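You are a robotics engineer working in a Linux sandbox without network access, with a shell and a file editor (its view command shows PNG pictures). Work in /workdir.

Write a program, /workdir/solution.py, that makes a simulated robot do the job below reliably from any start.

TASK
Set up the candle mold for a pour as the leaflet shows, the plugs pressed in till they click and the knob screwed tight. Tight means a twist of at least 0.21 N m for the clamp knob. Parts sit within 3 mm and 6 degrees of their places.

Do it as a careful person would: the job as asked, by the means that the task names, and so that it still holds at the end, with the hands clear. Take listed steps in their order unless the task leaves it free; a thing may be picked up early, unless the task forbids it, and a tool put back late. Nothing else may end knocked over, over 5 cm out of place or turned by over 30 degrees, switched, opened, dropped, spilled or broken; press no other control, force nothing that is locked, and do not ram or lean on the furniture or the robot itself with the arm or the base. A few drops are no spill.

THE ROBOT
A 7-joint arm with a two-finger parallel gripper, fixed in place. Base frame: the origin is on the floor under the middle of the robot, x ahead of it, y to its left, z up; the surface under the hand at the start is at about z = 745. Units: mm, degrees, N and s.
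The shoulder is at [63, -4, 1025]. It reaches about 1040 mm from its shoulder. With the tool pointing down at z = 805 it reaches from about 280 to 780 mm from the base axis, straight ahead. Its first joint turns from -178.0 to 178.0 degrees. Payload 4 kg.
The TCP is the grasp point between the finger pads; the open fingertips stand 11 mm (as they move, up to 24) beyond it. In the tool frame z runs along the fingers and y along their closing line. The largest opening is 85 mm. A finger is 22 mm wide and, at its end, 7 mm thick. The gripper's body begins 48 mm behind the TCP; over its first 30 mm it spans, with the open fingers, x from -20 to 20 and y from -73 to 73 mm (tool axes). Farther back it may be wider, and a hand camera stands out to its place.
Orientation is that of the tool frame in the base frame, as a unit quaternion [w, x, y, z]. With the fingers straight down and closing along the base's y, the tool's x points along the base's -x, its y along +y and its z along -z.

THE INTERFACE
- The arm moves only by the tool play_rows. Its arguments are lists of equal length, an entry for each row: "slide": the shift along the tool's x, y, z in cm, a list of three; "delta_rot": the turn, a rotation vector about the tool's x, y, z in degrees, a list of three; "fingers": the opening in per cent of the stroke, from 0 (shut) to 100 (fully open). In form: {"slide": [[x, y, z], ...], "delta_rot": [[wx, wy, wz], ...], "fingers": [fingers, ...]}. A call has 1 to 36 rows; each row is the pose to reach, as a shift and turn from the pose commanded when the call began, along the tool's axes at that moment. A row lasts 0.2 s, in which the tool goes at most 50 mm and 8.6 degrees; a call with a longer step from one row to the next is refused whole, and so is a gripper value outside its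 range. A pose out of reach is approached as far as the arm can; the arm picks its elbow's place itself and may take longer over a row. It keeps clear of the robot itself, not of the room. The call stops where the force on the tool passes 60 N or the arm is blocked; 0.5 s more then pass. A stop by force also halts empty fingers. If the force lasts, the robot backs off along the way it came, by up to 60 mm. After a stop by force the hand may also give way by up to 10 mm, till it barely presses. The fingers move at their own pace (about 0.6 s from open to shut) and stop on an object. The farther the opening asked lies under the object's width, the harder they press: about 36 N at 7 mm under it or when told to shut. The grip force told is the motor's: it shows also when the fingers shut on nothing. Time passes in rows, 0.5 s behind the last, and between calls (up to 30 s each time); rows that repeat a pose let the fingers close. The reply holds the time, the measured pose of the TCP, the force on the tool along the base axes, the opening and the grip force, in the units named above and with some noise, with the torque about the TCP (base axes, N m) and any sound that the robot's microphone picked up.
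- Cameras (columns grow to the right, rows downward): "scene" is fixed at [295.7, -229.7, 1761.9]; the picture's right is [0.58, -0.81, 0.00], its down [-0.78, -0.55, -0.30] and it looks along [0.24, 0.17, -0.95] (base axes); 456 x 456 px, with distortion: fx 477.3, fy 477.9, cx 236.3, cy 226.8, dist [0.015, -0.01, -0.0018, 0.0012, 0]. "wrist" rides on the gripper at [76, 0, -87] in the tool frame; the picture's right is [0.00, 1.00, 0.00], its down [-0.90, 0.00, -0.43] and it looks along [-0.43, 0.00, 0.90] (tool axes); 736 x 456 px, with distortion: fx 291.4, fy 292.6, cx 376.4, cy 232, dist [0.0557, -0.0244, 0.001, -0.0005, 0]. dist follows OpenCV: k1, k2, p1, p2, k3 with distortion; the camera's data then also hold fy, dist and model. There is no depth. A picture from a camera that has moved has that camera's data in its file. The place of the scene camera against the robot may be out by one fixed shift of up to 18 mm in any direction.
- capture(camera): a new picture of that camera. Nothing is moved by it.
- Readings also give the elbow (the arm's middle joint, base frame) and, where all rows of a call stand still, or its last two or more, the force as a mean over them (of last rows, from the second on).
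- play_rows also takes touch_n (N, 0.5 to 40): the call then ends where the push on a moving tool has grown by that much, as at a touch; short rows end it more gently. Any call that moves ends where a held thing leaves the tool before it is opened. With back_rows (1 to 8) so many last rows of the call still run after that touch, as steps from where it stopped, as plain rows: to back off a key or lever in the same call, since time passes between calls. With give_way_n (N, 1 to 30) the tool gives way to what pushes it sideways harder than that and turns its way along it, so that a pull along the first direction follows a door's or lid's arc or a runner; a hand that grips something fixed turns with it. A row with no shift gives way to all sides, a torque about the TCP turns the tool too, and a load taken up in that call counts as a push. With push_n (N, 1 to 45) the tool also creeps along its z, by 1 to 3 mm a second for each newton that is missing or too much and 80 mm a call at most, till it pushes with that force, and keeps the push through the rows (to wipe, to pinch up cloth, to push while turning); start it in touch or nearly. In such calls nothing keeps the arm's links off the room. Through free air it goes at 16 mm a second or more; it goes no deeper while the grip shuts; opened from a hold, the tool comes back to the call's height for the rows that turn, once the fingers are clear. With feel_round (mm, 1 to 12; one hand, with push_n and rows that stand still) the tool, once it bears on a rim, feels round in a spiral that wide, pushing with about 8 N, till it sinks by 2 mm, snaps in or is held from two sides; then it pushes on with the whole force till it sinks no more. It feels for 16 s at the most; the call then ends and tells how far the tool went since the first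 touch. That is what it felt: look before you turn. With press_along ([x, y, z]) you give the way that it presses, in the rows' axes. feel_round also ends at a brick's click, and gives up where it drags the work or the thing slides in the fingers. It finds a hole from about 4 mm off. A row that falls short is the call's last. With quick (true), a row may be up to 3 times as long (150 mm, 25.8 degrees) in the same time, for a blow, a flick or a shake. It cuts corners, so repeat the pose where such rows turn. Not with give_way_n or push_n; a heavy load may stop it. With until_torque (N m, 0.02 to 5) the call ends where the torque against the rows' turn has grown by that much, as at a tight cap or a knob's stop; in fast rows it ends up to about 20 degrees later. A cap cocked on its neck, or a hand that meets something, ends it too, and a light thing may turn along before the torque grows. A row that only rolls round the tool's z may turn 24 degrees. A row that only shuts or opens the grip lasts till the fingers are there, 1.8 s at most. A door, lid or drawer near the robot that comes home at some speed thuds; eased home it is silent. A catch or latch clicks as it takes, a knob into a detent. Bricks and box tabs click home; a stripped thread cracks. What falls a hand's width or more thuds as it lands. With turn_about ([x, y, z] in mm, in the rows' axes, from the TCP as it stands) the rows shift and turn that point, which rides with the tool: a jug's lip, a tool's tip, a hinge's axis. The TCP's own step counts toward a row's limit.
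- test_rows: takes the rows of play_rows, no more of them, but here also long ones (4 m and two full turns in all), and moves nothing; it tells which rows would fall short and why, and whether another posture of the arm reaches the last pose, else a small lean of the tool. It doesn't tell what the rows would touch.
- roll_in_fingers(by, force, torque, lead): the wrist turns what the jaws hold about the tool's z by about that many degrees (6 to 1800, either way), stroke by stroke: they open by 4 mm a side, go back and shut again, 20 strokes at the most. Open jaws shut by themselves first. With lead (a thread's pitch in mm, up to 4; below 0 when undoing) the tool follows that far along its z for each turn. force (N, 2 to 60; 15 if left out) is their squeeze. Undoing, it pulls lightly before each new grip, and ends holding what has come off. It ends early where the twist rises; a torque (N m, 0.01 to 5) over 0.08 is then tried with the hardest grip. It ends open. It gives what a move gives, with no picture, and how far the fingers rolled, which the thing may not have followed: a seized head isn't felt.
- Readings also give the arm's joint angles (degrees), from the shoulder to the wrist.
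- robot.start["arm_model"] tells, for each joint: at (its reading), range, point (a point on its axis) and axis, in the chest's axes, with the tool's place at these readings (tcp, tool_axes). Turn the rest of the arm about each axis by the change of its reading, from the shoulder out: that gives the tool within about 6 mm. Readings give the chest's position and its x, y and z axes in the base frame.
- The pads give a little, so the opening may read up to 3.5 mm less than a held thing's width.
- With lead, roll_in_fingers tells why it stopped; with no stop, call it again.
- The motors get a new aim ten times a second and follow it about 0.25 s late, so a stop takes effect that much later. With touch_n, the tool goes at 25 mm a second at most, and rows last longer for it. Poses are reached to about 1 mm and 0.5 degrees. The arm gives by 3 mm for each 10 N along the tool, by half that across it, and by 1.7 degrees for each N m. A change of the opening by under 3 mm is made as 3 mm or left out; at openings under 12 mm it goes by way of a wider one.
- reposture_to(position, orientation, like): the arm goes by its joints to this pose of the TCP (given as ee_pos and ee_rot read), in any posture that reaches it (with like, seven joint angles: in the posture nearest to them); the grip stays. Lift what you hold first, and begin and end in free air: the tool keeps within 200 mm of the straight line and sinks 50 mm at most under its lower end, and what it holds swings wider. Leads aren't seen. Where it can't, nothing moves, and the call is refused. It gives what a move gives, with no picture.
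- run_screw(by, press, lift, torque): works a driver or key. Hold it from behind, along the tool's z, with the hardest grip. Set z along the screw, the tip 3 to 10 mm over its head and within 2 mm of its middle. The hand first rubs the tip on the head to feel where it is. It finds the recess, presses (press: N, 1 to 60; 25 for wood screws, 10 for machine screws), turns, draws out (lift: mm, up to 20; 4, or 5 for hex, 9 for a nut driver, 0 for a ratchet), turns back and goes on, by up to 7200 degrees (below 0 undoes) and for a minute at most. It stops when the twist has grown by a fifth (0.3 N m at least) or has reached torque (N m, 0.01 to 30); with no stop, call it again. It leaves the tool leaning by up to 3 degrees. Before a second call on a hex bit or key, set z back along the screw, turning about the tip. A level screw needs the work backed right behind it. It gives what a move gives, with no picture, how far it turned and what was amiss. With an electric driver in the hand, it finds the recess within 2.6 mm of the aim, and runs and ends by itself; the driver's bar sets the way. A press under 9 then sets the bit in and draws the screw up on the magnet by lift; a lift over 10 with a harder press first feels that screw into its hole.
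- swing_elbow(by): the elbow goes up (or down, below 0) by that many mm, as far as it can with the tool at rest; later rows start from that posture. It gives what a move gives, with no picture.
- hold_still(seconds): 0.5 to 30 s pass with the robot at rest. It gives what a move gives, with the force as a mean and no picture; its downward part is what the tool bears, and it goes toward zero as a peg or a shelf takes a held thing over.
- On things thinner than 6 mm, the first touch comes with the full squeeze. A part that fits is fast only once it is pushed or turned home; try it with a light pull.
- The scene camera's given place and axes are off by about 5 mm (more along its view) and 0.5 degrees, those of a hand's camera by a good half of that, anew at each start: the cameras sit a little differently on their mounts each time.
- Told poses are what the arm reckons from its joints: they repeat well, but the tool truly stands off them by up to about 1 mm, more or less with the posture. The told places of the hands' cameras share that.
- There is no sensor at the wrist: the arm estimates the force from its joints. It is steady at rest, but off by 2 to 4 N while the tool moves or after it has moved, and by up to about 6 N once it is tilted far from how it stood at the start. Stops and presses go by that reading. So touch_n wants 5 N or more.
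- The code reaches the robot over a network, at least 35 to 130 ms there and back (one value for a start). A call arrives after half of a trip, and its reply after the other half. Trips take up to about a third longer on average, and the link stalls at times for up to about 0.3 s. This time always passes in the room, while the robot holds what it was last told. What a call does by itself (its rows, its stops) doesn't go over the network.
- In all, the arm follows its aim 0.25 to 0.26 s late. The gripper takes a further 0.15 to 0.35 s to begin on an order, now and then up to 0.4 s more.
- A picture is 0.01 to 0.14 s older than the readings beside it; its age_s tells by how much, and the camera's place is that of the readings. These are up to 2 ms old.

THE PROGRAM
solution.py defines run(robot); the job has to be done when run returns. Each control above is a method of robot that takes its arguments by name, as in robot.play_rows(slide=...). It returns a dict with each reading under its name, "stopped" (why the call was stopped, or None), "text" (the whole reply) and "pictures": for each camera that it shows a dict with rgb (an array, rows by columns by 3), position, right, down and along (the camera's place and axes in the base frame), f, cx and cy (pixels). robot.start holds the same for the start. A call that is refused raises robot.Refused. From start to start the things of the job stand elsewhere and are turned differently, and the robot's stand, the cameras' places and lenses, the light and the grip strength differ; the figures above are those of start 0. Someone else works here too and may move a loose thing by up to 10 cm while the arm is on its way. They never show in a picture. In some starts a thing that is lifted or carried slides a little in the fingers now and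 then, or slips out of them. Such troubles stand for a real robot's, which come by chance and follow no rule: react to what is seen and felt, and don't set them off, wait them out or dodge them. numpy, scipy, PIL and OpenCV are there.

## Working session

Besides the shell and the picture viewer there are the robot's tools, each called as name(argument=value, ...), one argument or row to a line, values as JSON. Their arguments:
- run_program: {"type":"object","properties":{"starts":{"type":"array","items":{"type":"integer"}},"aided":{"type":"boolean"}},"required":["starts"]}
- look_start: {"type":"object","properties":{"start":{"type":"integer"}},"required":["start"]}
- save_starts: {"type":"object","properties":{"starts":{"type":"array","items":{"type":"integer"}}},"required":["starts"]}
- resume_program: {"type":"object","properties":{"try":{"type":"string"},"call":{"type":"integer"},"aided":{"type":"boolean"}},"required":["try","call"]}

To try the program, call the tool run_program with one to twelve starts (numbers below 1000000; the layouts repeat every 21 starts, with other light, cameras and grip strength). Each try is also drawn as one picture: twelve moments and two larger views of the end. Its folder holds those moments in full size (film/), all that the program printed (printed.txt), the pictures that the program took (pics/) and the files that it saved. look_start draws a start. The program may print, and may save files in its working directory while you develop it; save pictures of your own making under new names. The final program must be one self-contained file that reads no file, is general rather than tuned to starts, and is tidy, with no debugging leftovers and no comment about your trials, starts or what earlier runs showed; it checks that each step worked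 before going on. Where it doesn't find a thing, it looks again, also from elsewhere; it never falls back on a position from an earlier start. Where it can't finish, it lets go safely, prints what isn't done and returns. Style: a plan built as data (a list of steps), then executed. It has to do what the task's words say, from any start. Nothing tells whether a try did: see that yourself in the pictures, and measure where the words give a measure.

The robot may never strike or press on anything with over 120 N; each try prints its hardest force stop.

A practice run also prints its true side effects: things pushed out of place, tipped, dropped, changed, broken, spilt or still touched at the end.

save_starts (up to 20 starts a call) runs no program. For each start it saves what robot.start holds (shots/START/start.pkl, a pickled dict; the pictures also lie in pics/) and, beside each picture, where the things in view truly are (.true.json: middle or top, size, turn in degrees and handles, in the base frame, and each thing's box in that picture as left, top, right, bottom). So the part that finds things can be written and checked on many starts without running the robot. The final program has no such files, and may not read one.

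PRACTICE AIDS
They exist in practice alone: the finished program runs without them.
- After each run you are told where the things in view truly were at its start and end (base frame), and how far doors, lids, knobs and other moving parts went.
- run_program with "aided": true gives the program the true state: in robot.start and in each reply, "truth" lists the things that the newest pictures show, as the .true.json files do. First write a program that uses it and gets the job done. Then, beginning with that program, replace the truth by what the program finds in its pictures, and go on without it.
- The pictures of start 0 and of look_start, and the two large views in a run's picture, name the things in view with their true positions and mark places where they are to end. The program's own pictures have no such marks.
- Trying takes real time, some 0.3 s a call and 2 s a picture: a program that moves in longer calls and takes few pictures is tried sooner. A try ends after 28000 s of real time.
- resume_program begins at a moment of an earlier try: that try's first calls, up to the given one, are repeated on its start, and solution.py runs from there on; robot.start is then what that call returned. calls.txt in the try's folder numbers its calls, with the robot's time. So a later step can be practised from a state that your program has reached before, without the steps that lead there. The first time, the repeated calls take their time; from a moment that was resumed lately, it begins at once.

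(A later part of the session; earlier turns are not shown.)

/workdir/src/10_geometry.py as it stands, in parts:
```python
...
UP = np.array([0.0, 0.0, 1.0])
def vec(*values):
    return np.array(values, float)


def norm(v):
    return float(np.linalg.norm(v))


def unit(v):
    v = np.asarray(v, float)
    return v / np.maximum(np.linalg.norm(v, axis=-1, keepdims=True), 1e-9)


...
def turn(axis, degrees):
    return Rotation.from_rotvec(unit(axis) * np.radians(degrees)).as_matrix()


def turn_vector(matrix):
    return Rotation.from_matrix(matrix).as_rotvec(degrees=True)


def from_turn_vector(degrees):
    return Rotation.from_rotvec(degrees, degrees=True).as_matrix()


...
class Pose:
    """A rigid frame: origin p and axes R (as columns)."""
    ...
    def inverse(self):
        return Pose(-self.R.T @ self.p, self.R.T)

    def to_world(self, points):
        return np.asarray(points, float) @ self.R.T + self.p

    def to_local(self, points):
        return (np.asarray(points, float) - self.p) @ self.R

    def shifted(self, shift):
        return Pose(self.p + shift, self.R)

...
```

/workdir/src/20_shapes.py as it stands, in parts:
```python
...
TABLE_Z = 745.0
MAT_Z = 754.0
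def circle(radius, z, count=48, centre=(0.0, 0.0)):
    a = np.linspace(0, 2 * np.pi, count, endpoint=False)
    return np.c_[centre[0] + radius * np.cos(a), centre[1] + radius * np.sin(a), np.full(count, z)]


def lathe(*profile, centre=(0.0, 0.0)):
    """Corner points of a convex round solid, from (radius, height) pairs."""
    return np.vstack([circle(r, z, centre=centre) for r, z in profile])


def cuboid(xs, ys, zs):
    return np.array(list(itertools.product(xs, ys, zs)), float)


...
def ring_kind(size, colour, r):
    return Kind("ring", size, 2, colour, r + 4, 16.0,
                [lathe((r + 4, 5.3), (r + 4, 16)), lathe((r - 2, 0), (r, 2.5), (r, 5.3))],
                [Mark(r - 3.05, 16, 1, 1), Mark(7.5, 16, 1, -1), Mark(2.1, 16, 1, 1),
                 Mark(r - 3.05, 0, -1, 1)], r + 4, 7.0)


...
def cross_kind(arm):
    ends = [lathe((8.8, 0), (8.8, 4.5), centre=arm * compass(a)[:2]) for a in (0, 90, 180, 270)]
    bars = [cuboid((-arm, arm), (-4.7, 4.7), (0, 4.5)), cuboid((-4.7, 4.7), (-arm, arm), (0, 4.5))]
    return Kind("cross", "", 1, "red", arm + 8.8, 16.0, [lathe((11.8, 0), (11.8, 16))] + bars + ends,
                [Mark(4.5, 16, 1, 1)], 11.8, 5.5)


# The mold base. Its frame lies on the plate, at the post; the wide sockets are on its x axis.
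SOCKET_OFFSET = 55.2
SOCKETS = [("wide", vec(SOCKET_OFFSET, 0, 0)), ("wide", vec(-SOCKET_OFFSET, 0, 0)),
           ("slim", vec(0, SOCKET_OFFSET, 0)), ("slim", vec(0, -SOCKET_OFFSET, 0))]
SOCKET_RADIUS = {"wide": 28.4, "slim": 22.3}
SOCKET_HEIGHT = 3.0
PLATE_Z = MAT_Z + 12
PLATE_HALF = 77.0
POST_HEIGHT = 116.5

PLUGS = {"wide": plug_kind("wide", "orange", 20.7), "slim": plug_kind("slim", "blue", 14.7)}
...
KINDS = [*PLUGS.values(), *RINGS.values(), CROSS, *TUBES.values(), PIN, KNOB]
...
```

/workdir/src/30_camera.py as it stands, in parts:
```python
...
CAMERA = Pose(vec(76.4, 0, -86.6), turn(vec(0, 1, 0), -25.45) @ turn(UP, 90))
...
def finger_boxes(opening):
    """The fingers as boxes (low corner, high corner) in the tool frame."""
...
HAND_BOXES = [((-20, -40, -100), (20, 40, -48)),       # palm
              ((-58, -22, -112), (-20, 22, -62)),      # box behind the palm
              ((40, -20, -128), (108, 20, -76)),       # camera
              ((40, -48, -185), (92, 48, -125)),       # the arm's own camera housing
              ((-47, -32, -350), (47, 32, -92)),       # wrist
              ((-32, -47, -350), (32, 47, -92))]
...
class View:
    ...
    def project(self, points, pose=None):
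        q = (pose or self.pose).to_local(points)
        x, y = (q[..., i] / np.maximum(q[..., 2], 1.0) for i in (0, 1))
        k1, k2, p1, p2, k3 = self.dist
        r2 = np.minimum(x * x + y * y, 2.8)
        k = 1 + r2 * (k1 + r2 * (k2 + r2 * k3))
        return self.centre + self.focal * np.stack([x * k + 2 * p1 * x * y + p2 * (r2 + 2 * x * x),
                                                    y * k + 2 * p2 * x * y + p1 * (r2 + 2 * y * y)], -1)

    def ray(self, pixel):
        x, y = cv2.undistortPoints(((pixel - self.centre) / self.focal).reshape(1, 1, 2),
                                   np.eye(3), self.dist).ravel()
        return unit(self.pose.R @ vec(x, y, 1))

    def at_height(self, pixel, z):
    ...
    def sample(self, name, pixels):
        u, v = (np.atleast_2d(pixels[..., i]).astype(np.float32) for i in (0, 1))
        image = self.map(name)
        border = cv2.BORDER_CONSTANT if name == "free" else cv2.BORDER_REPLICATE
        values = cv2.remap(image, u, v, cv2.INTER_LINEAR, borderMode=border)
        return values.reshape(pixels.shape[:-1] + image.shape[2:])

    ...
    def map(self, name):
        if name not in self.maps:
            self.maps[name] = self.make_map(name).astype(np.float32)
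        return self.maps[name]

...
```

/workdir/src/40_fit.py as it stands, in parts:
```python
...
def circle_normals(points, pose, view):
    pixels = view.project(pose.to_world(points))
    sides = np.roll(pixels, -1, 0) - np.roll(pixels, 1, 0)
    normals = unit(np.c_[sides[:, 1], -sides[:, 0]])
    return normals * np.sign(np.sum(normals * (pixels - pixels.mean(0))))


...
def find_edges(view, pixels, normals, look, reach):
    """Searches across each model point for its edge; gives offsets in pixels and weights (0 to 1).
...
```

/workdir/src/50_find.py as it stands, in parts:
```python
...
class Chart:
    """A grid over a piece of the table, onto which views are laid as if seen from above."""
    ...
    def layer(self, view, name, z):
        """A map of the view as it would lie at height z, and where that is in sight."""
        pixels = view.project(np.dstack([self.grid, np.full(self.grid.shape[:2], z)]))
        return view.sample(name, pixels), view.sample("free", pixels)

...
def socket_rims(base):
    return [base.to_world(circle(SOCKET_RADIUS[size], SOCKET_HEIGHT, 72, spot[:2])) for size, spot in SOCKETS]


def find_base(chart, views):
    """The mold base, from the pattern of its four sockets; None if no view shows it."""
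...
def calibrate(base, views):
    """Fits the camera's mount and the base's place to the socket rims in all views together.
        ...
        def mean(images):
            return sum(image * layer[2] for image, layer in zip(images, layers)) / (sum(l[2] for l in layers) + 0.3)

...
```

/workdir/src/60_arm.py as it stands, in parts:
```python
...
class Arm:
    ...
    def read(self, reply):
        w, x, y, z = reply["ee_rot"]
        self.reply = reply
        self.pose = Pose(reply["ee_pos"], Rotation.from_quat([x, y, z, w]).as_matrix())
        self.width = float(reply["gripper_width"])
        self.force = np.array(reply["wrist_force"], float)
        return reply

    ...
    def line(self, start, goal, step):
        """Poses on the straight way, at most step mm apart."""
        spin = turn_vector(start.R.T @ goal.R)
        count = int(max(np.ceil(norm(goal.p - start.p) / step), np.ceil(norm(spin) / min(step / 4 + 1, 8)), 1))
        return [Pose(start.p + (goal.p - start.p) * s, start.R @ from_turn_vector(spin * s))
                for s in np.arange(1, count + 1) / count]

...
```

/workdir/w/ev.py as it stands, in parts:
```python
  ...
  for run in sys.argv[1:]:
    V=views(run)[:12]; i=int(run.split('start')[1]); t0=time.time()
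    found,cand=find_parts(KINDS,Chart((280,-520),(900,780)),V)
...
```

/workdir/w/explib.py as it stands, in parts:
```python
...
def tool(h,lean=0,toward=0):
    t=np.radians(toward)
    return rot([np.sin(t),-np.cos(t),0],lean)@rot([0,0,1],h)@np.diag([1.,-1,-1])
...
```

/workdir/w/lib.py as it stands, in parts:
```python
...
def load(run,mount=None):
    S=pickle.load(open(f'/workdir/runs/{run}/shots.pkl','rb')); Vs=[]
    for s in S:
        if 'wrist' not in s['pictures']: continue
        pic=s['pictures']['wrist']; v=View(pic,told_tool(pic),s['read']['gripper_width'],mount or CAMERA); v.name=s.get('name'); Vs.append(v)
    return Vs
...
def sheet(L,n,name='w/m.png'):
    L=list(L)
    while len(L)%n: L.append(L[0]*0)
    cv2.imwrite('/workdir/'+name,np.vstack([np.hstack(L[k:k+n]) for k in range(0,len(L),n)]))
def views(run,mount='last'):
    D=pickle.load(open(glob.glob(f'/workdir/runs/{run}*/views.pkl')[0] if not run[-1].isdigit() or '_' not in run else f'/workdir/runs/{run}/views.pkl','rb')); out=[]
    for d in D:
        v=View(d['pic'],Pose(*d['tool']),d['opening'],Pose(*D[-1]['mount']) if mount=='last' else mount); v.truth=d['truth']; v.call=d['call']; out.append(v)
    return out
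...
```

```bash
cd /workdir && cat > /tmp/t.py <<'E'
exec(open('/workdir/w/lib.py').read())
for i in (0,1,2,6,10,12,16,18):
    s=pickle.load(open(f'shots/{i}/start.pkl','rb')); p=s['pictures']['wrist']
    print(i,{k:v for k,v in p.items() if k not in('rgb','position','right','down','along')},p['rgb'].shape)
L=[]
for run in ('007_start10','007_start12','007_start6'):
  for m in (CAMERA,'last'):
    v=views(run,m)[2]
    im=np.clip(v.rgb[:,:,::-1]*1.5+20,0,255).astype(np.uint8).copy()
    for lo,hi in finger_boxes(v.opening)[0:2]+finger_boxes(v.opening)[4:6]:
        c=cuboid((lo[0],hi[0]),(lo[1],hi[1]),(lo[2],hi[2])); px=v.project(v.tool.to_world(c))
        for q in px: cv2.circle(im,tuple(np.round(q).astype(int).tolist()),1,(0,0,255),-1)
    L.append(cv2.resize(im[255:400,190:560],None,fx=2,fy=2,interpolation=cv2.INTER_CUBIC))
sheet(L,2)
E
python3 /tmp/t.py
```

```text
0 {'f': 291.4, 'cx': 376.4, 'cy': 232.0, 'fy': 292.6, 'dist': array([ 0.06, -0.02,  0.  , -0.  ,  0.  ]), 'model': 'radial', 'age_s': 0.023} (456, 736, 3)
1 {'f': 291.4, 'cx': 376.4, 'cy': 232.0, 'fy': 292.6, 'dist': array([ 0.06, -0.02,  0.  , -0.  ,  0.  ]), 'model': 'radial', 'age_s': 0.044} (456, 736, 3)
2 {'f': 291.4, 'cx': 376.4, 'cy': 232.0, 'fy': 292.6, 'dist': array([ 0.06, -0.02,  0.  , -0.  ,  0.  ]), 'model': 'radial', 'age_s': 0.042} (456, 736, 3)
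6 {'f': 291.4, 'cx': 376.4, 'cy': 232.0, 'fy': 292.6, 'dist': array([ 0.06, -0.02,  0.  , -0.  ,  0.  ]), 'model': 'radial', 'age_s': 0.117} (456, 736, 3)
10 {'f': 291.4, 'cx': 376.4, 'cy': 232.0, 'fy': 292.6, 'dist': array([ 0.06, -0.02,  0.  , -0.  ,  0.  ]), 'model': 'radial', 'age_s': 0.04} (456, 736, 3)
12 {'f': 291.4, 'cx': 376.4, 'cy': 232.0, 'fy': 292.6, 'dist': array([ 0.06, -0.02,  0.  , -0.  ,  0.  ]), 'model': 'radial', 'age_s': 0.044} (456, 736, 3)
16 {'f': 291.4, 'cx': 376.4, 'cy': 232.0, 'fy': 292.6, 'dist': array([ 0.06, -0.02,  0.  , -0.  ,  0.  ]), 'model': 'radial', 'age_s': 0.047} (456, 736, 3)
18 {'f': 291.4, 'cx': 376.4, 'cy': 232.0, 'fy': 292.6, 'dist': array([ 0.06, -0.02,  0.  , -0.  ,  0.  ]), 'model': 'radial', 'age_s': 0.028} (456, 736, 3)
```

View /workdir/w/m.png

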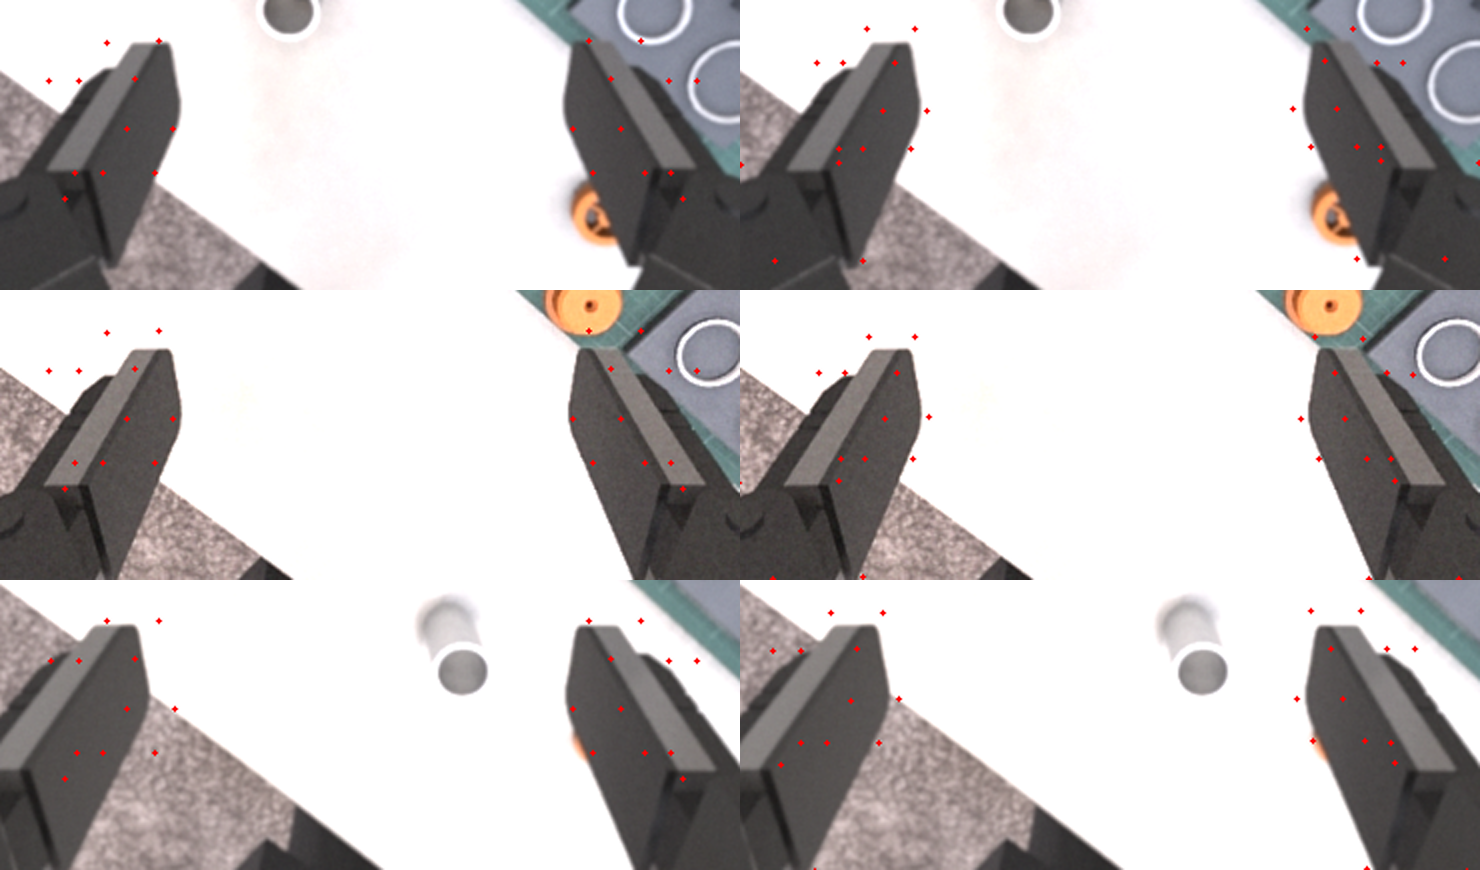

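```bash
cd /workdir && cat > /tmp/t.py <<'E'
exec(open('/workdir/w/lib.py').read())
def cal(base,V,free,prior=1.0):
    f0=V[0].focal.copy(); c0=V[0].centre.copy(); m0=V[0].tool.inverse()*V[0].pose
    rims=socket_rims(base); seen=[]
    for v in V:
        px=v.project(np.vstack(rims)); n=np.vstack([circle_normals(r,Pose(np.zeros(3)),v) for r in rims])
        o,w=find_edges(v,px,n,'ridge',3); u=(w>.9)&(v.sample('free',px)>.99)
        seen.append((v,u,(px+n*o[:,None])[u],n[u]))
    def res(x):
        mount=CAMERA*Pose(x[:3],from_turn_vector(x[3:6])); pl=Pose(base.p+x[6:9],turn(UP,x[9])@base.R)
        P=np.vstack([pl.to_world(circle(SOCKET_RADIUS[s]+x[12]*('r' in free),3,72,spot[:2]*(1+x[11]/100*('s' in free)))) for s,spot in SOCKETS]); out=[]
        for v,u,px,n in seen:
            v.focal=f0*(1+x[10]/100*('f' in free)); v.centre=c0+x[13:15]*('c' in free)
            out.append(np.sum((v.project(P[u],v.tool*mount)-px)*n,1))
        return np.concatenate(out)
    st=np.r_[[.05]*6,0,0,prior,0,[.05]*5]
    x=least_squares(lambda x:np.r_[.5*np.arcsinh(res(x)/.5),st*x],np.zeros(15)).x
    e=res(x)
    for v in V: v.focal=f0; v.centre=c0
    return x,np.sqrt(np.mean(np.minimum(e**2,1)))
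for run in ('007_start10','007_start12','007_start6','007_start2','007_start16','007_start18'):
    V=views(run)[:12]
    base=find_base(Chart((480,-20),(700,400)),V[6:8]); _,base,_=calibrate(base,V[6:]); V=views(run)[:12]
    print(run,base.p)
    for free,W in (('',V[6:]),('',V),('f',V),('sr',V),('fsr',V)):
        x,e=cal(base,W,free,0.05); print(f'  {free:4s}',len(W),x[:3],x[3:6],'base',base.p+x[6:9],'f%,s%,r',x[10:13],round(e,3))
E
python3 /tmp/t.py
```

```text
007_start10 [579.61 139.35 766.19]
       6 [  0.16   0.93 -11.53] [-0.15  0.17  0.24] base [579.61 139.36 766.67] f%,s%,r [0. 0. 0.] 0.234
       12 [ -0.1    2.48 -10.03] [0.2  0.24 0.13] base [579.73 139.37 766.88] f%,s%,r [0. 0. 0.] 0.499
  f    12 [  0.24   2.15 -18.02] [0.1  0.17 0.13] base [579.61 139.36 766.53] f%,s%,r [2.65 0.   0.  ] 0.428
  sr   12 [ 0.24  1.01 -7.79] [-0.02  0.18  0.11] base [579.63 139.38 766.63] f%,s%,r [ 0.   -1.35 -0.35] 0.271
  fsr  12 [ 0.21  0.97 -6.38] [-0.02  0.19  0.1 ] base [579.65 139.39 766.67] f%,s%,r [-0.41 -1.45 -0.38] 0.267
007_start12 [580.58  89.16 766.29]
       6 [-0.93 -2.94 -9.6 ] [-0.24  0.14 -0.37] base [580.58  89.18 766.96] f%,s%,r [0. 0. 0.] 0.287
       12 [ 0.74 -1.1  -8.37] [ 0.17 -0.28  0.21] base [580.65  89.16 767.16] f%,s%,r [0. 0. 0.] 0.505
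  f    12 [  0.77  -1.51 -14.92] [ 0.07 -0.29  0.24] base [580.59  89.14 766.83] f%,s%,r [2.23 0.   0.  ] 0.452
  sr   12 [ 0.99 -2.51 -5.86] [-0.04 -0.33  0.19] base [580.53  89.14 766.92] f%,s%,r [ 0.   -1.33 -0.37] 0.328
  fsr  12 [ 1.01 -2.6  -3.76] [-0.05 -0.34  0.18] base [580.53  89.14 766.99] f%,s%,r [-0.62 -1.48 -0.4 ] 0.323
007_start6 [630.44 138.69 766.06]
       6 [ 5.08  1.73 -0.55] [-0.11 -0.53  0.91] base [630.38 138.69 766.19] f%,s%,r [0. 0. 0.] 0.308
       12 [3.53 2.57 0.82] [ 0.13 -0.03 -0.13] base [630.53 138.75 766.41] f%,s%,r [0. 0. 0.] 0.545
  f    12 [ 3.9   2.29 -5.89] [ 0.05 -0.11 -0.11] base [630.45 138.7  766.03] f%,s%,r [2.37 0.   0.  ] 0.486
  sr   12 [3.84 1.7  2.69] [ 0.01 -0.09 -0.15] base [630.43 138.75 766.17] f%,s%,r [ 0.   -1.23 -0.34] 0.35
  fsr  12 [3.8  1.64 4.73] [ 0.01 -0.09 -0.16] base [630.45 138.77 766.26] f%,s%,r [-0.64 -1.37 -0.38] 0.347
007_start2 [630.83 190.7  766.17]
       6 [-0.81 -1.65 -6.46] [0.12 0.06 0.52] base [630.84 190.68 766.59] f%,s%,r [0. 0. 0.] 0.303
       12 [-0.95 -0.69 -4.78] [0.37 0.11 0.35] base [630.93 190.69 766.77] f%,s%,r [0. 0. 0.] 0.553
  f    12 [ -0.53  -1.18 -11.94] [0.24 0.03 0.35] base [630.83 190.69 766.39] f%,s%,r [2.42 0.   0.  ] 0.495
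  sr   12 [-0.49 -1.8  -2.96] [0.19 0.03 0.31] base [630.76 190.72 766.54] f%,s%,r [-0.   -1.23 -0.38] 0.339
  fsr  12 [-0.55 -1.83 -0.93] [0.2  0.04 0.31] base [630.77 190.72 766.63] f%,s%,r [-0.62 -1.36 -0.41] 0.336
007_start16 [580.23 190.02 766.19]
       6 [-0.2   1.21 -6.42] [-0.39 -0.36  0.68] base [580.26 190.05 766.59] f%,s%,r [0. 0. 0.] 0.258
       12 [-1.22  2.2  -4.89] [-0.14 -0.04  0.09] base [580.35 190.03 766.8 ] f%,s%,r [0. 0. 0.] 0.524
  f    12 [ -0.65   1.46 -12.35] [-0.31 -0.15  0.09] base [580.23 190.05 766.4 ] f%,s%,r [2.55 0.   0.  ] 0.459
  sr   12 [-0.78  0.49 -2.56] [-0.41 -0.13  0.07] base [580.24 190.02 766.54] f%,s%,r [ 0.   -1.43 -0.38] 0.285
  fsr  12 [-0.81  0.49 -1.97] [-0.41 -0.12  0.07] base [580.25 190.02 766.56] f%,s%,r [-0.18 -1.47 -0.39] 0.284
007_start18 [579.62 139.18 766.23]
       6 [ 3.11  0.82 -3.13] [-0.4   0.29 -0.16] base [579.64 139.19 766.7 ] f%,s%,r [0. 0. 0.] 0.25
       12 [ 3.14  2.97 -1.83] [ 0.08  0.27 -0.07] base [579.74 139.22 767.02] f%,s%,r [0. 0. 0.] 0.524
  f    12 [ 3.4   2.42 -8.51] [-0.05  0.21 -0.06] base [579.64 139.19 766.6 ] f%,s%,r [2.35 0.   0.  ] 0.462
  sr   12 [3.49 1.35 0.52] [-0.17  0.19 -0.1 ] base [579.6  139.27 766.69] f%,s%,r [ 0.   -1.34 -0.37] 0.309
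  fsr  12 [3.49 1.3  2.5 ] [-0.17  0.2  -0.11] base [579.61 139.28 766.78] f%,s%,r [-0.61 -1.49 -0.41] 0.305
```

```bash
cd /workdir && python3 - <<'E'
import re
s=open('src/20_shapes.py').read()
s=s.replace('SOCKET_OFFSET = 55.2','SOCKET_OFFSET = 54.45').replace('{"wide": 28.4, "slim": 22.3}','{"wide": 28.0, "slim": 21.95}').replace('SOCKET_HEIGHT = 3.0','SOCKET_HEIGHT = 3.6').replace('PLATE_HALF = 77.0','PLATE_HALF = 76.0')
s=s.replace('20.7)','20.4)').replace('14.7)','14.4)').replace('r + 4.5','r + 4.6').replace('(r + 4,','(r + 4.1,').replace('colour, r + 4, 16','colour, r + 4.1, 16').replace('r + 4, 7.0','r + 4.1, 7.0').replace('16.3','16.0')
open('src/20_shapes.py','w').write(s)
E
cat >> w/lib.py <<'E'
def recal(run):
    V=views(run)[:12]
    base=find_base(Chart((480,-20),(700,400)),V[6:8]); m,base,e=calibrate(base,V); return views(run,m),base,m,e
E
cat > /tmp/t.py <<'E'
exec(open('/workdir/w/lib.py').read())
L=[]
for run in ('007_start10','007_start12','007_start6','007_start18'):
    V,base,m,e=recal(run); d=CAMERA.inverse()*m; print(d.p,turn_vector(d.R),base.p,base.yaw,e); v=V[2]
    im=np.clip(v.rgb[:,:,::-1]*1.5+20,0,255).astype(np.uint8).copy()
    im=cv2.resize(im[255:400,190:560],None,fx=2,fy=2,interpolation=cv2.INTER_CUBIC)
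    for lo,hi in finger_boxes(v.opening)[0:2]+finger_boxes(v.opening)[4:6]:
        c=cuboid((lo[0],hi[0]),(lo[1],hi[1]),(lo[2],hi[2])); px=(v.project(v.tool.to_world(c))-(190,255))*2+.5
        for q in px: cv2.circle(im,tuple(np.round(q).astype(int).tolist()),1,(0,0,255),-1)
    L.append(im)
sheet(L,2)
E
python3 /tmp/t.py
```

```text
[ 0.07  0.96 -7.63] [-0.02  0.21  0.1 ] [579.64 139.38 766.  ] 44.91696510660613 0.14696019894047072
[ 1.1  -2.58 -5.55] [-0.04 -0.35  0.19] [580.52  89.14 766.09] 44.90583188067642 0.17498390309500736
[3.83 1.87 2.53] [ 0.03 -0.09 -0.16] [630.42 138.76 765.86] 44.9462598014407 0.2034040850292105
[3.5  1.32 0.58] [-0.17  0.19 -0.11] [579.59 139.27 766.03] 44.957583963138134 0.17206109105417877
```

View /workdir/w/m.png

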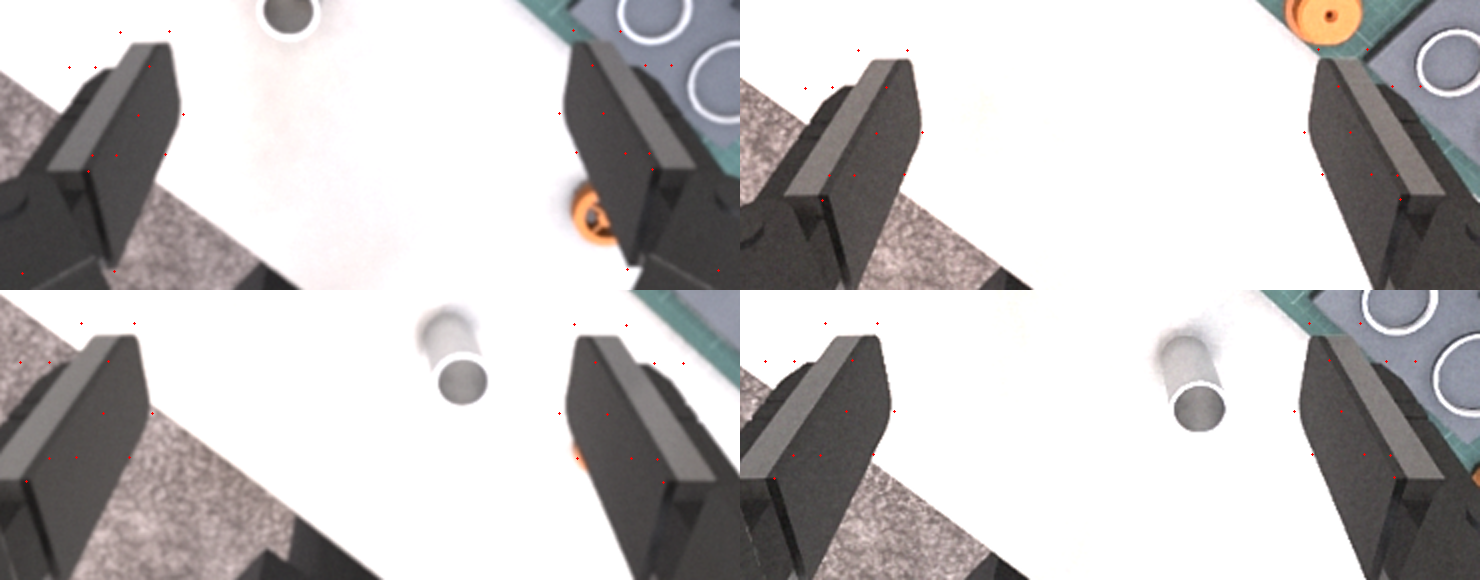

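```bash
cd /workdir && sed -i 's/V=views(run)\[:12\]; i=int/V=recal(run)[0][:12]; i=int/' w/ev.py && python3 -m cProfile -s cumtime w/ev.py 007_start12 | cut -c1-1500 | head -40
```

```text
007_start12 27.4 17 cross 0.87 e=[ 0.12 -0.76 -0.11] t7/6; knob 0.75 e=[ 0.2  -0.63 -0.36] t7/0; ?? pin 0.77 [710.75 -84.65 797.33] t2; pin 0.70 e=[ 1.02 -0.75 -0.69] t2/2; ?? pin 0.69 [ 710.79 -124.69  794.08] t2; pin 0.68 e=[ 0.64 -0.35 -2.47] t1/2; slim plug 0.80 e=[ 0.92 -0.96 -0.25] t1/0; slim plug 0.77 e=[ 0.72 -0.53 -0.06] t2/0; slim ring 0.92 e=[ 0.09 -1.04 -0.77] t3/0; slim ring 0.80 e=[ 0.25 -0.49  0.36] t3/0; slim tube 0.75 e=[ 0.62 -0.83  0.42] t0/0; slim tube 0.72 e=[ 0.99 -0.61 -0.65] t0/0; wide plug 0.75 e=[ 0.59 -0.59 -0.22] t4/0; wide plug 0.71 e=[ 1.04 -1.03  0.77] t0/0; wide ring 0.92 e=[ 1.09 -0.26  0.09] t2/0; wide ring 0.86 e=[ 0.2  -0.8   0.21] t2/0; wide tube 0.80 e=[ 0.79 -1.   -0.5 ] t0/0; MISSED wide mold tube [776.0, 504.0, 768.0] t90; false: wide plug 0.76o, slim plug 0.54o, wide plug 0.54o, slim ring 0.48o, slim plug 0.47o, wide ring 0.41o
         5839465 function calls (5821542 primitive calls) in 29.393 seconds

   Ordered by: cumulative time

   ncalls  tottime  percall  cumtime  percall filename:lineno(function)
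    538/1    0.010    0.000   29.769   29.769 {built-in method builtins.exec}
        1    0.003    0.003   29.769   29.769 ev.py:1(<module>)
        1    0.001    0.001   27.405   27.405 55_survey.py:22(find_parts)
    89/88    0.000    0.000   15.389    0.175 {built-in method builtins.next}
       19    0.001    0.000   15.387    0.810 55_survey.py:3(guesses_of)
       97    0.004    0.000   12.004    0.124 50_find.py:223(refined)
      204    0.230    0.001   10.667    0.052 40_fit.py:126(fit)
     3080    0.208    0.000   10.553    0.003 40_fit.py:103(match_edges)
       12    1.688    0.141    8.056    0.671 50_find.py:158(lying_rods)
    41658    3.893    0.000    6.426    0.000 30_camera.py:52(project)
      244    0.013    0.000    6.144    0.025 50_find.py:13(layer)
     3080    0.094    0.000    5.253    0.002 40_fit.py:52(model_edges)
      284    0.004    0.000    4.950    0.017 50_find.py:36(spread)
      284    4.911    0.017    4.911    0.017 {filter2D}
     6467    0.846    0.000    4.820    0.001 40_fit.py:68(find_edges)
     3080    0.713    0.000    4.036    0.001 40_fit.py:25(silhouette)
        8    0.219    0.027    3.792    0.474 50_find.py:191(standing_pins)
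    29989    0.136    0.000    2.775    0.000 30_camera.py:74(sample)
        8    0.101    0.013    2.582    0.323 50_find.py:40(bright_circles)
       22    0.000    0.000    2.551    0.116 50_find.py:151(standing_tubes)
     7285    0.347    0.000    2.127    0.000 {built-in method builtins.sum}
       72    0.005    0.000    2.113    0.029 __init__.py:1(<module>)
        1    0.001    0.001    1.476    1.476 <string>:36(recal)
    47914    1.399    0.000    1.414    0.000 10_geometry.py:72(to_local)
    25868    0.315    0.000    1.404    0.000 40_fit.py:78(<genexpr>)
    29989    1.357    0.000    1.357    0.000 {remap}
        1    0.006    0.006    1.308    1.308 50_find.py:71(calibrate)
      100    0.005    0.000    1.255    0.013 40_fit.py:116(agreement)
30219/30133    0.029    0.000    1.251    0.000 30_camera.py:84(map)
     8939    0.042    0.000    1.241    0.000 _filters.py:687(gaussian_filter1d)
  246/231    0.046    0.000    1.125    0.005 30_camera.py:89(make_map)
    32443    0.644    0.000    0.882    0.000 _index_tricks_impl.py:344(__getitem__)
    27255    0.032    0.000    0.853    0.000 {method 'mean' of 'numpy.ndarray' objects}
   139807    0.848    0.000    0.848    0.000 {method 'reduce' of 'numpy.ufunc' objects}
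```

```bash
cd /workdir && cat > /tmp/tri.py <<'E'
def landmarks(views):
    """Points in space, from the features that pairs of views have in common."""
    sift, matcher, features, points = cv2.SIFT_create(contrastThreshold=0.015), cv2.BFMatcher(), [], []
    for view in views:
        grey = np.clip(view.map("light"), 0, 255).astype(np.uint8)
        keys, looks = sift.detectAndCompute(grey, view.map("free").astype(np.uint8))
        if len(keys) > 1:
            features.append((view.pose.p, np.array([view.ray(np.array(key.pt)) for key in keys]), looks))
    for (a, rays_a, looks_a), (b, rays_b, looks_b) in itertools.combinations(features, 2):
        for match, second in matcher.knnMatch(looks_a, looks_b, k=2):
            u, v = rays_a[match.queryIdx], rays_b[match.trainIdx]
            if match.distance < 0.75 * second.distance and u @ v < 0.985:
                s, t = np.linalg.lstsq(np.c_[u, -v], b - a, rcond=None)[0]
                if min(s, t) > 100 and norm(a + s * u - b - t * v) < 2.0:
                    points.append(a + s * u)
    return np.array(points).reshape(-1, 3)
E
cat > /tmp/t.py <<'E'
exec(open('/workdir/w/lib.py').read()); exec(open('/tmp/tri.py').read())
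L=[]
for run in ('007_start10','007_start12','007_start6','007_start18','007_start2','007_start16'):
    V,base,m,e=recal(run); t0=time.time(); P=landmarks(V[:12]); print(len(P),time.time()-t0)
    im=np.full((520,520,3),255,np.uint8)
    for p in P:
        if p[2]>700: cv2.circle(im,(int(260-(p[1]-base.p[1])/3),int(400-(p[0]-base.p[0])/2)),1,(0,0,255) if p[2]>850 else (0,160,0) if p[2]>775 else (200,200,200),-1)
    L.append(im)
    Q=P[(P[:,2]>760)&(P[:,0]>base.p[0]+200)]; rng=np.random.default_rng(0); best=None
    for _ in range(300):
        a,b,c=Q[rng.choice(len(Q),3,replace=False)]; n=unit(np.cross(b-a,c-a)); i=abs((Q-a)@n)<3
        if best is None or i.sum()>best.sum(): best=i
    R=Q[best]; c=R.mean(0); n=np.linalg.svd(R-c,full_matrices=False)[2][2]; n*=np.sign(n[2]); print(best.sum(),n,'foot x',c[0]+(c[2]-745)*n[2]/n[0]-base.p[0],'y',np.sort(R[:,1])[[0,2,-3,-1]]-base.p[1],'z',R[:,2].max())
sheet(L,3)
E
python3 /tmp/t.py
```

```text
583 3.134188652038574
171 [-0.85  0.01  0.53] foot x 197.5825149750034 y [-152.08 -134.78  197.96  226.72] z 883.1847485080701
787 4.801955938339233
166 [-0.86  0.    0.51] foot x 204.12706211074806 y [-155.1  -148.11  182.49  192.56] z 860.6900435333193
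678 2.582233428955078
169 [-0.87  0.    0.5 ] foot x 199.53415250109504 y [-165.82 -137.43  169.92  196.61] z 834.0260349549735
843 4.153386831283569
226 [-0.86 -0.    0.5 ] foot x 199.33879527357033 y [-165.79 -127.75  197.43  213.59] z 873.2022232557838
859 3.5332090854644775
250 [-0.89 -0.01  0.46] foot x 203.59145806942718 y [-186.13 -178.55  154.76  163.17] z 927.5761797573596
721 3.761493682861328
163 [-0.86 -0.    0.51] foot x 199.0412226575645 y [-165.43 -128.58  162.8   169.93] z 866.0547714376908
```

View /workdir/w/m.png

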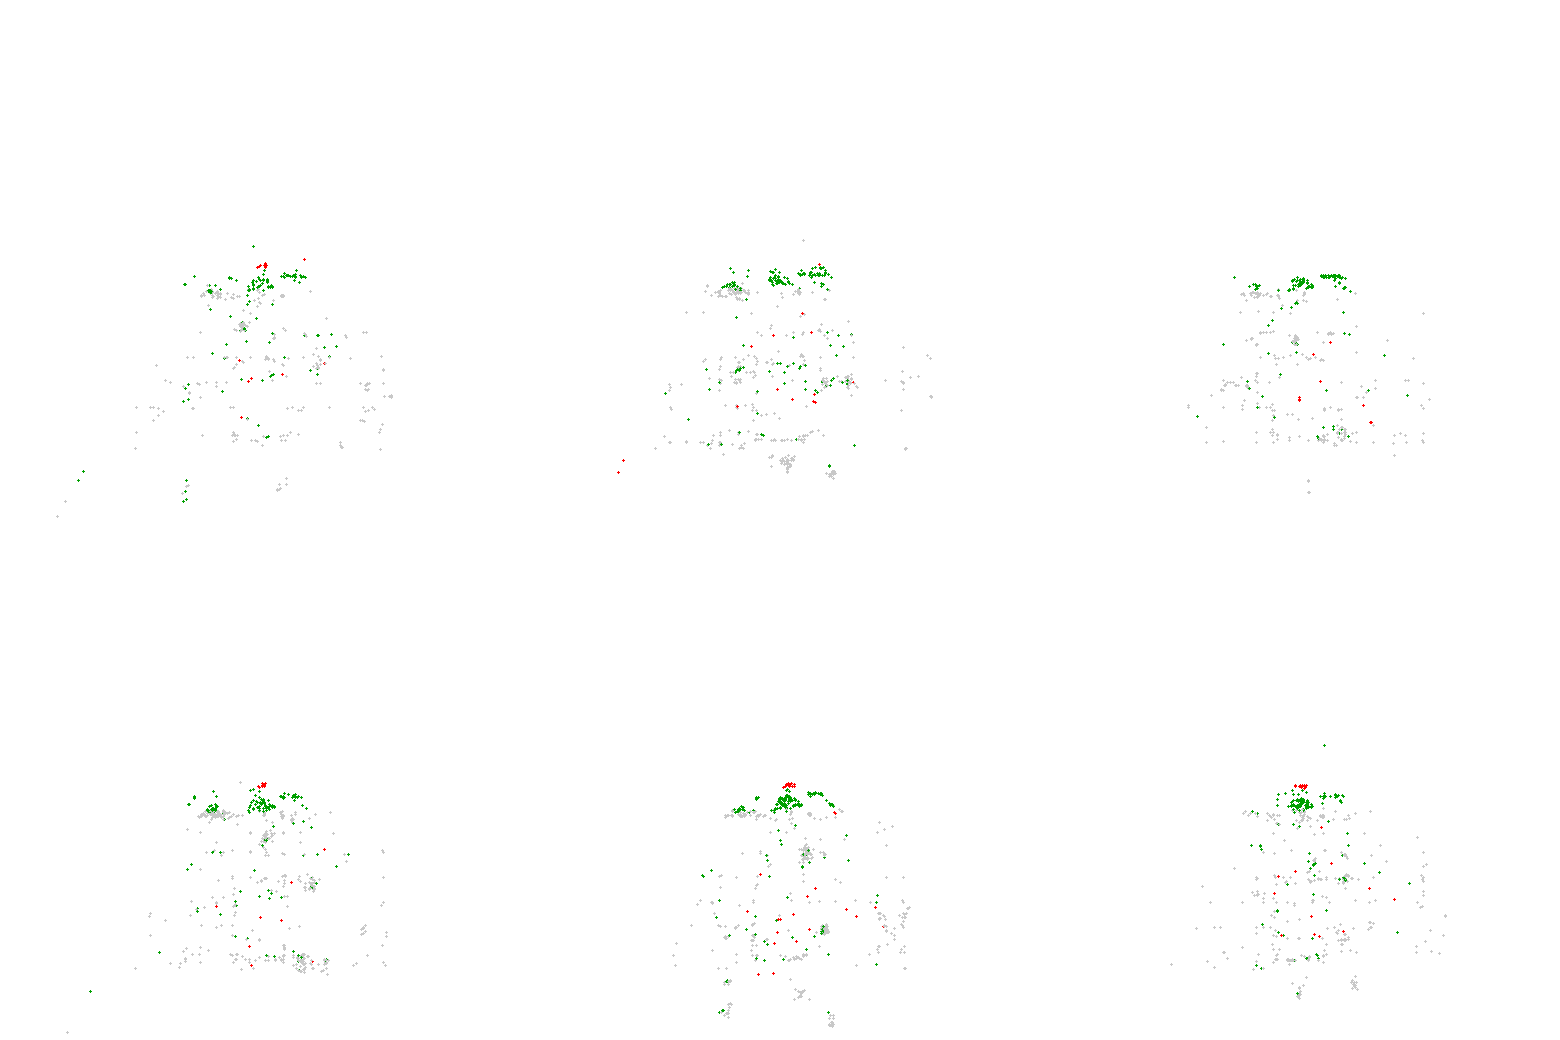

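```bash
cd /workdir && cat > /tmp/t.py <<'E'
exec(open('/workdir/w/lib.py').read()); exec(open('/tmp/tri.py').read())
L=[]
for run in ('007_start10','007_start12','007_start2','007_start16'):
    V,base,m,e=recal(run)
    ys,ss=np.meshgrid(np.arange(300,-300,-1.),np.arange(320,-20,-1.))
    G=np.stack([base.p[0]+200+ss*.5,base.p[1]+ys,745+ss*.866],-1); R=[]
    for v in V[:12]:
        px=v.project(G); r=v.sample('rgb',px).copy(); r[v.sample('free',px)<1]=np.nan; R.append(r)
    im=np.nan_to_num(np.nanmedian(R,0))[:,:,::-1].clip(0,255).astype(np.uint8).copy()
    for y in range(-250,251,50): cv2.putText(im,str(y),(300-y-12,338),0,.35,(0,0,255)); cv2.line(im,(300-y,318),(300-y,326),(0,0,255))
    L.append(im)
sheet(L,2)
E
python3 /tmp/t.py 2>/dev/null
```

```text
(no output)
```

View /workdir/w/m.png

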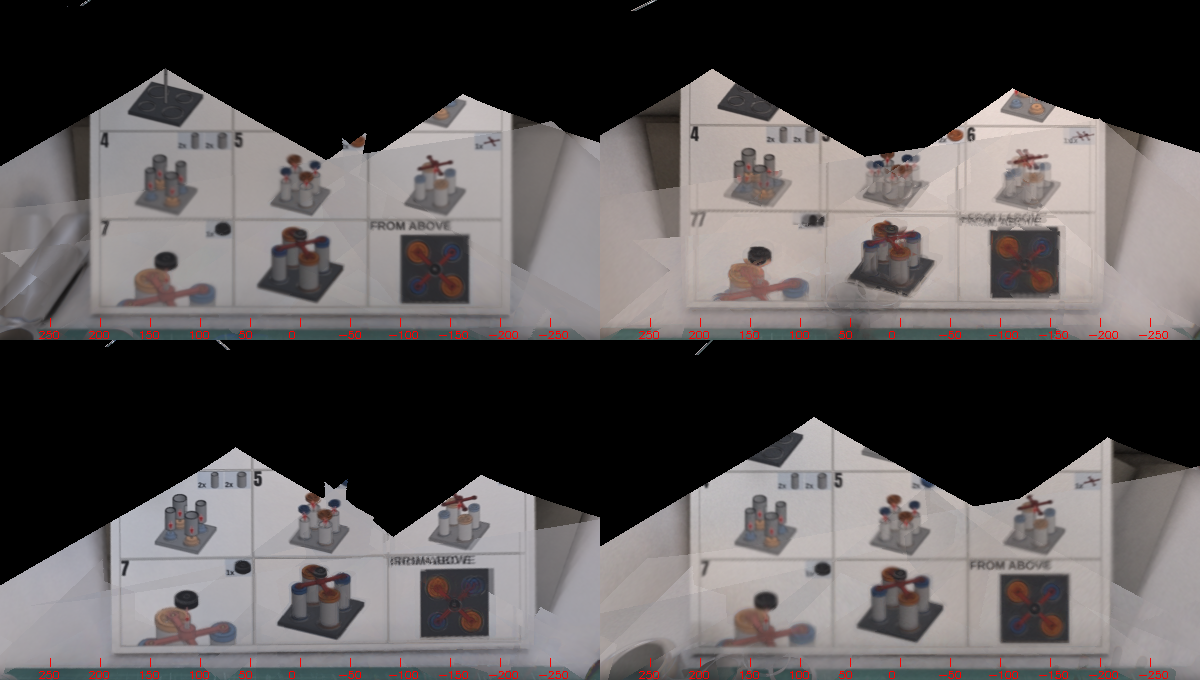

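```bash
cd /workdir && cat > src/57_room.py <<'E'


# ---------------------------------------------------------------- the table and what stands on it

LEAFLET_SIZE = (420.0, 300.0)
LEAFLET_RULES = (-201, -67, 67, 201)      # the upright lines between its panels, from its middle


def landmarks(views):
    """Points in space, from the features that pairs of views have in common."""
    sift, matcher, features, points = cv2.SIFT_create(contrastThreshold=0.015), cv2.BFMatcher(), [], []
    for view in views:
        grey = np.clip(view.map("light"), 0, 255).astype(np.uint8)
        keys, looks = sift.detectAndCompute(grey, view.map("free").astype(np.uint8))
        if len(keys) > 1:
            features.append((view.pose.p, view.ray(np.array([key.pt for key in keys])), looks))
    for (a, rays_a, looks_a), (b, rays_b, looks_b) in itertools.combinations(features, 2):
        for match, second in matcher.knnMatch(looks_a, looks_b, k=2):
            u, v = rays_a[match.queryIdx], rays_b[match.trainIdx]
            if match.distance < 0.75 * second.distance and u @ v < 0.985:
                s, t = np.linalg.lstsq(np.c_[u, -v], b - a, rcond=None)[0]
                if min(s, t) > 100 and norm(a + s * u - b - t * v) < 2.0:
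                    points.append(a + s * u)
    return np.array(points).reshape(-1, 3)


def find_leaflet(views):
    """The frame of the standing leaflet (at its foot, x up its slope, y along it), or None."""
    points = landmarks(views)
    points = points[points[:, 2] > PLATE_Z + 8]
    on_sheet, random = points[:0], np.random.default_rng(0)
    for _ in range(600 if len(points) > 25 else 0):
        a, b, c = random.choice(points, 3, replace=False)
        normal = unit(np.cross(b - a, c - a))
        near = points[abs((points - a) @ normal) < 2.5]
        if abs(normal[2]) < 0.8 and norm(normal) > 0.5 and len(near) > len(on_sheet):
            on_sheet = near
    if len(on_sheet) < 25:
        return None
    centre = on_sheet.mean(0)
    normal = np.linalg.svd(on_sheet - centre, full_matrices=False)[2][2]
    slope = unit(UP - normal[2] * normal)
    sheet = Pose(centre - slope * (centre[2] - TABLE_Z) / slope[2], np.c_[slope, np.cross(normal, slope), normal])
    grid = sheet.to_world(cuboid(np.arange(20, 170, 2.0), np.arange(-400, 401), (0,))).reshape(-1, 801, 3)
    dark, seen = 0.0, 20.0
    for view in views:
        pixels = view.project(grid)
        light, free = view.sample("light", pixels), view.sample("free", pixels)
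        dark = dark + np.sum(np.clip(1 - light / (cv2.blur(light, (15, 1)) + 1), -0.06, 0.06) * free, 0)
        seen = seen + free.sum(0)
    rules = ndimage.maximum_filter1d(dark / seen, 5)
    middle = np.argmax(sum(np.roll(rules, -rule) for rule in LEAFLET_RULES)[300:501]) - 100
    return sheet.shifted(sheet.R[:, 1] * middle)


def find_mat(chart, views):
    """The frame of the mat and half its sides, or None."""
    layers = [chart.layer(view, "green", MAT_Z) for view in views]
    green = sum(image * free for image, free in layers) / (sum(free for _, free in layers) + 0.1) > 0.5
    patches, count = ndimage.label(ndimage.binary_opening(ndimage.binary_closing(green, iterations=2), iterations=4))
    if not count:
        return None
    largest = patches == 1 + np.argmax(np.bincount(patches.ravel())[1:])
    centre, sides, angle = cv2.minAreaRect(chart.grid[largest].astype(np.float32))
    return Pose(vec(*centre, MAT_Z), turn(UP, angle)), np.array(sides) / 2 + 1


def skin(solids):
    """Points all over convex solids that stand upright, some millimetres apart."""
    points = []
    for solid in solids:
        low, high = solid[:, 2].min(), solid[:, 2].max()
        outline = np.unique(solid[::2 if len(solid) > 90 else 1, :2].round(), axis=0)
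        core = (outline + outline.mean(0)) / 2
        points += [np.c_[outline, np.full(len(outline), z)] for z in np.linspace(low, high, int((high - low) / 12) + 2)]
        points += [np.c_[core, np.full(len(core), z)] for z in (low, high)]
    points = np.vstack(points)
    return points[np.unique((points / 4).round(), axis=0, return_index=True)[1]]


SKINS = {kind: skin(kind.solids) for kind in KINDS}
POST = skin([lathe((4, 0), (4, POST_HEIGHT))])
PIN_HOLDER = skin([lathe((9, 0), (9, HOLDER_HEIGHT))])


def hand_boxes(opening):
    return np.array(finger_boxes(opening) + HAND_BOXES, float)


class Room:
    """What is known to stand on the table, and how much room that leaves to the hand."""

    def __init__(self, base, mat, leaflet):
        self.base = base
        self.floors = [(Pose(base.p + UP * SOCKET_HEIGHT, base.R @ turn(UP, 45)), vec(PLATE_HALF, PLATE_HALF))]
        self.floors += [mat] if mat else []
        self.fixtures = [base.to_world(POST)]
        if leaflet:
            width, height = LEAFLET_SIZE
            self.fixtures.append(leaflet.to_world(cuboid(np.linspace(0, height, 26),
                                                         np.linspace(-width / 2, width / 2, 36), (0,))))
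        self.loose = []
        self.seated = []

    def level(self, points):
        """The height of the surface under each point."""
        level = np.full(np.shape(points)[:-1], TABLE_Z)
        for frame, half in self.floors:
            over = np.all(abs(frame.to_local(points)[..., :2]) < half, -1)
            level = np.where(over, np.maximum(level, frame.p[2]), level)
        return level

    def cloud(self, near=None, without=None):
        """Points on all things but one; with near, on those within the hand's length of that place."""
        parts = [part.pose.to_world(SKINS[part.kind]) for part in self.loose + self.seated if part is not without]
        points = np.vstack(self.fixtures + parts)
        return points if near is None else points[np.linalg.norm(points[:, :2] - near[:2], axis=1) < 260]

    def clearance(self, tool, opening, cloud):
        """The least gap between the hand and the points or the table, up to 30 mm."""
        boxes = hand_boxes(opening)
        corners = tool.to_world(np.vstack([cuboid(*box.T) for box in boxes]))
        gap = min(float(np.min(corners[:, 2] - self.level(corners))) + 4, 30.0)
        points = tool.to_local(cloud)
        points = points[np.all((points > boxes.min((0, 1)) - gap) & (points < boxes.max((0, 1)) + gap), 1)]
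        outside = np.maximum(np.maximum(boxes[:, :1] - points, points - boxes[:, 1:]), 0)
        return float(np.linalg.norm(outside, axis=2).min(initial=gap))

    def gap_round(self, kind, pose, cloud):
        """The least gap between a part and the points, up to 30 mm."""
        points = pose.to_local(cloud)
        aside = np.hypot(points[:, 0], points[:, 1]) - kind.radius
        along = abs(points[:, 2] - kind.height / 2) - kind.height / 2
        return float(np.hypot(np.maximum(aside, 0), np.maximum(along, 0)).min(initial=30.0))
E
python3 - <<'E'
s=open('/workdir/src/30_camera.py').read()
s=s.replace('''        x, y = cv2.undistortPoints(((pixel - self.centre) / self.focal).reshape(1, 1, 2),
                                   np.eye(3), self.dist).ravel()
        return unit(self.pose.R @ vec(x, y, 1))
''','''        plain = cv2.undistortPoints(((pixel - self.centre) / self.focal).reshape(-1, 1, 2), np.eye(3), self.dist)
        return unit(np.insert(plain.reshape(pixel.shape), 2, 1.0, -1) @ self.pose.R.T)
''')
s=s.replace('''        q = (pose or self.pose).to_local(points)
''','''        q = (pose or self.pose).to_local(points).astype(np.float32 if np.ndim(points) > 2 else float)
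''').replace("k1, k2, p1, p2, k3 = self.dist","k1, k2, p1, p2, k3 = self.dist.tolist()")
open('/workdir/src/30_camera.py','w').write(s)
s=open('/workdir/src/20_shapes.py').read()
s=s.replace('POST_HEIGHT = 116.5','POST_HEIGHT = 116.5\nHOLDER_HEIGHT = 20.0')
s=s.replace("cuboid((-arm, arm), (-4.7, 4.7), (0, 4.5)), cuboid((-4.7, 4.7), (-arm, arm), (0, 4.5))","cuboid(span, (-4.7, 4.7), (0, 4.5)), cuboid((-4.7, 4.7), span, (0, 4.5))").replace("    bars = [","    span = np.linspace(-arm, arm, 13)\n    bars = [")
open('/workdir/src/20_shapes.py','w').write(s)
E
cat > /tmp/t.py <<'E'
exec(open('/workdir/w/lib.py').read())
print({k.name:len(v) for k,v in SKINS.items()},len(POST))
for run in ('007_start10','007_start12','007_start2','007_start16','007_start6','007_start18'):
    V,base,m,e=recal(run); t0=time.time(); l=find_leaflet(V[:12]); t1=time.time(); mat=find_mat(Chart((280,-520),(900,780)),V[:12])
    print(l.p-base.p,l.R[:,0],l.R[:,1],mat[0].p-base.p,mat[0].yaw,mat[1],round(t1-t0,1),round(time.time()-t1,1))
# dimension check on close views of the post
V,base,m,e=recal('007_start12'); L=[]
for v in V[6:12]:
    c=base.p+UP*116.5; px=v.project(c); M=np.array([[6,0,-(px[0]-25)*6],[0,6,-(px[1]-25)*6]])
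    im=cv2.warpAffine(v.rgb[:,:,::-1].clip(0,255).astype(np.uint8),M,(300,300),flags=cv2.INTER_CUBIC)
    for q in v.project(base.to_world(circle(4,116.5,16))): cv2.circle(im,tuple((M@np.r_[q,1]).round().astype(int).tolist()),1,(0,0,255),-1)
    L.append(im)
sheet(L,6)
E
python3 /tmp/t.py
```

```text
{'wide plug': 240, 'slim plug': 204, 'wide ring': 200, 'slim ring': 156, 'cross': 344, 'wide tube': 200, 'slim tube': 200, 'pin': 9, 'knob': 136} 90
[199.42  -2.4  -21.  ] [0.51 0.   0.86] [-0.  1. -0.] [ 46.36  -0.38 -12.  ] 89.99999999999999 [378. 139.] 1.6 0.3
[204.72   9.22 -21.09] [ 0.5  -0.    0.86] [-0.01 -1.    0.  ] [ 45.48  -0.14 -12.09] 0.0 [139. 378.] 3.1 0.3
[202.39 -19.67 -20.97] [0.5  0.01 0.87] [ 0.02 -1.    0.  ] [ 46.26   4.28 -11.97] 89.99999999999999 [384. 140.] 2.0 0.2
[198.99   1.45 -20.98] [0.51 0.   0.86] [ 0. -1.  0.] [ 45.73  -0.01 -11.98] 89.99999999999999 [379. 139.] 1.8 0.3
[200.17  -1.2  -20.86] [ 0.49 -0.    0.87] [ 0.01  1.   -0.  ] [ 45.46  -0.64 -11.86] 89.78700256347656 [379.25 139.87] 2.2 0.4
[199.7   -1.62 -21.03] [ 0.5  -0.    0.87] [0. 1. 0.] [ 44.41  -0.27 -12.03] 89.99999999999999 [378. 139.] 2.2 0.3
```

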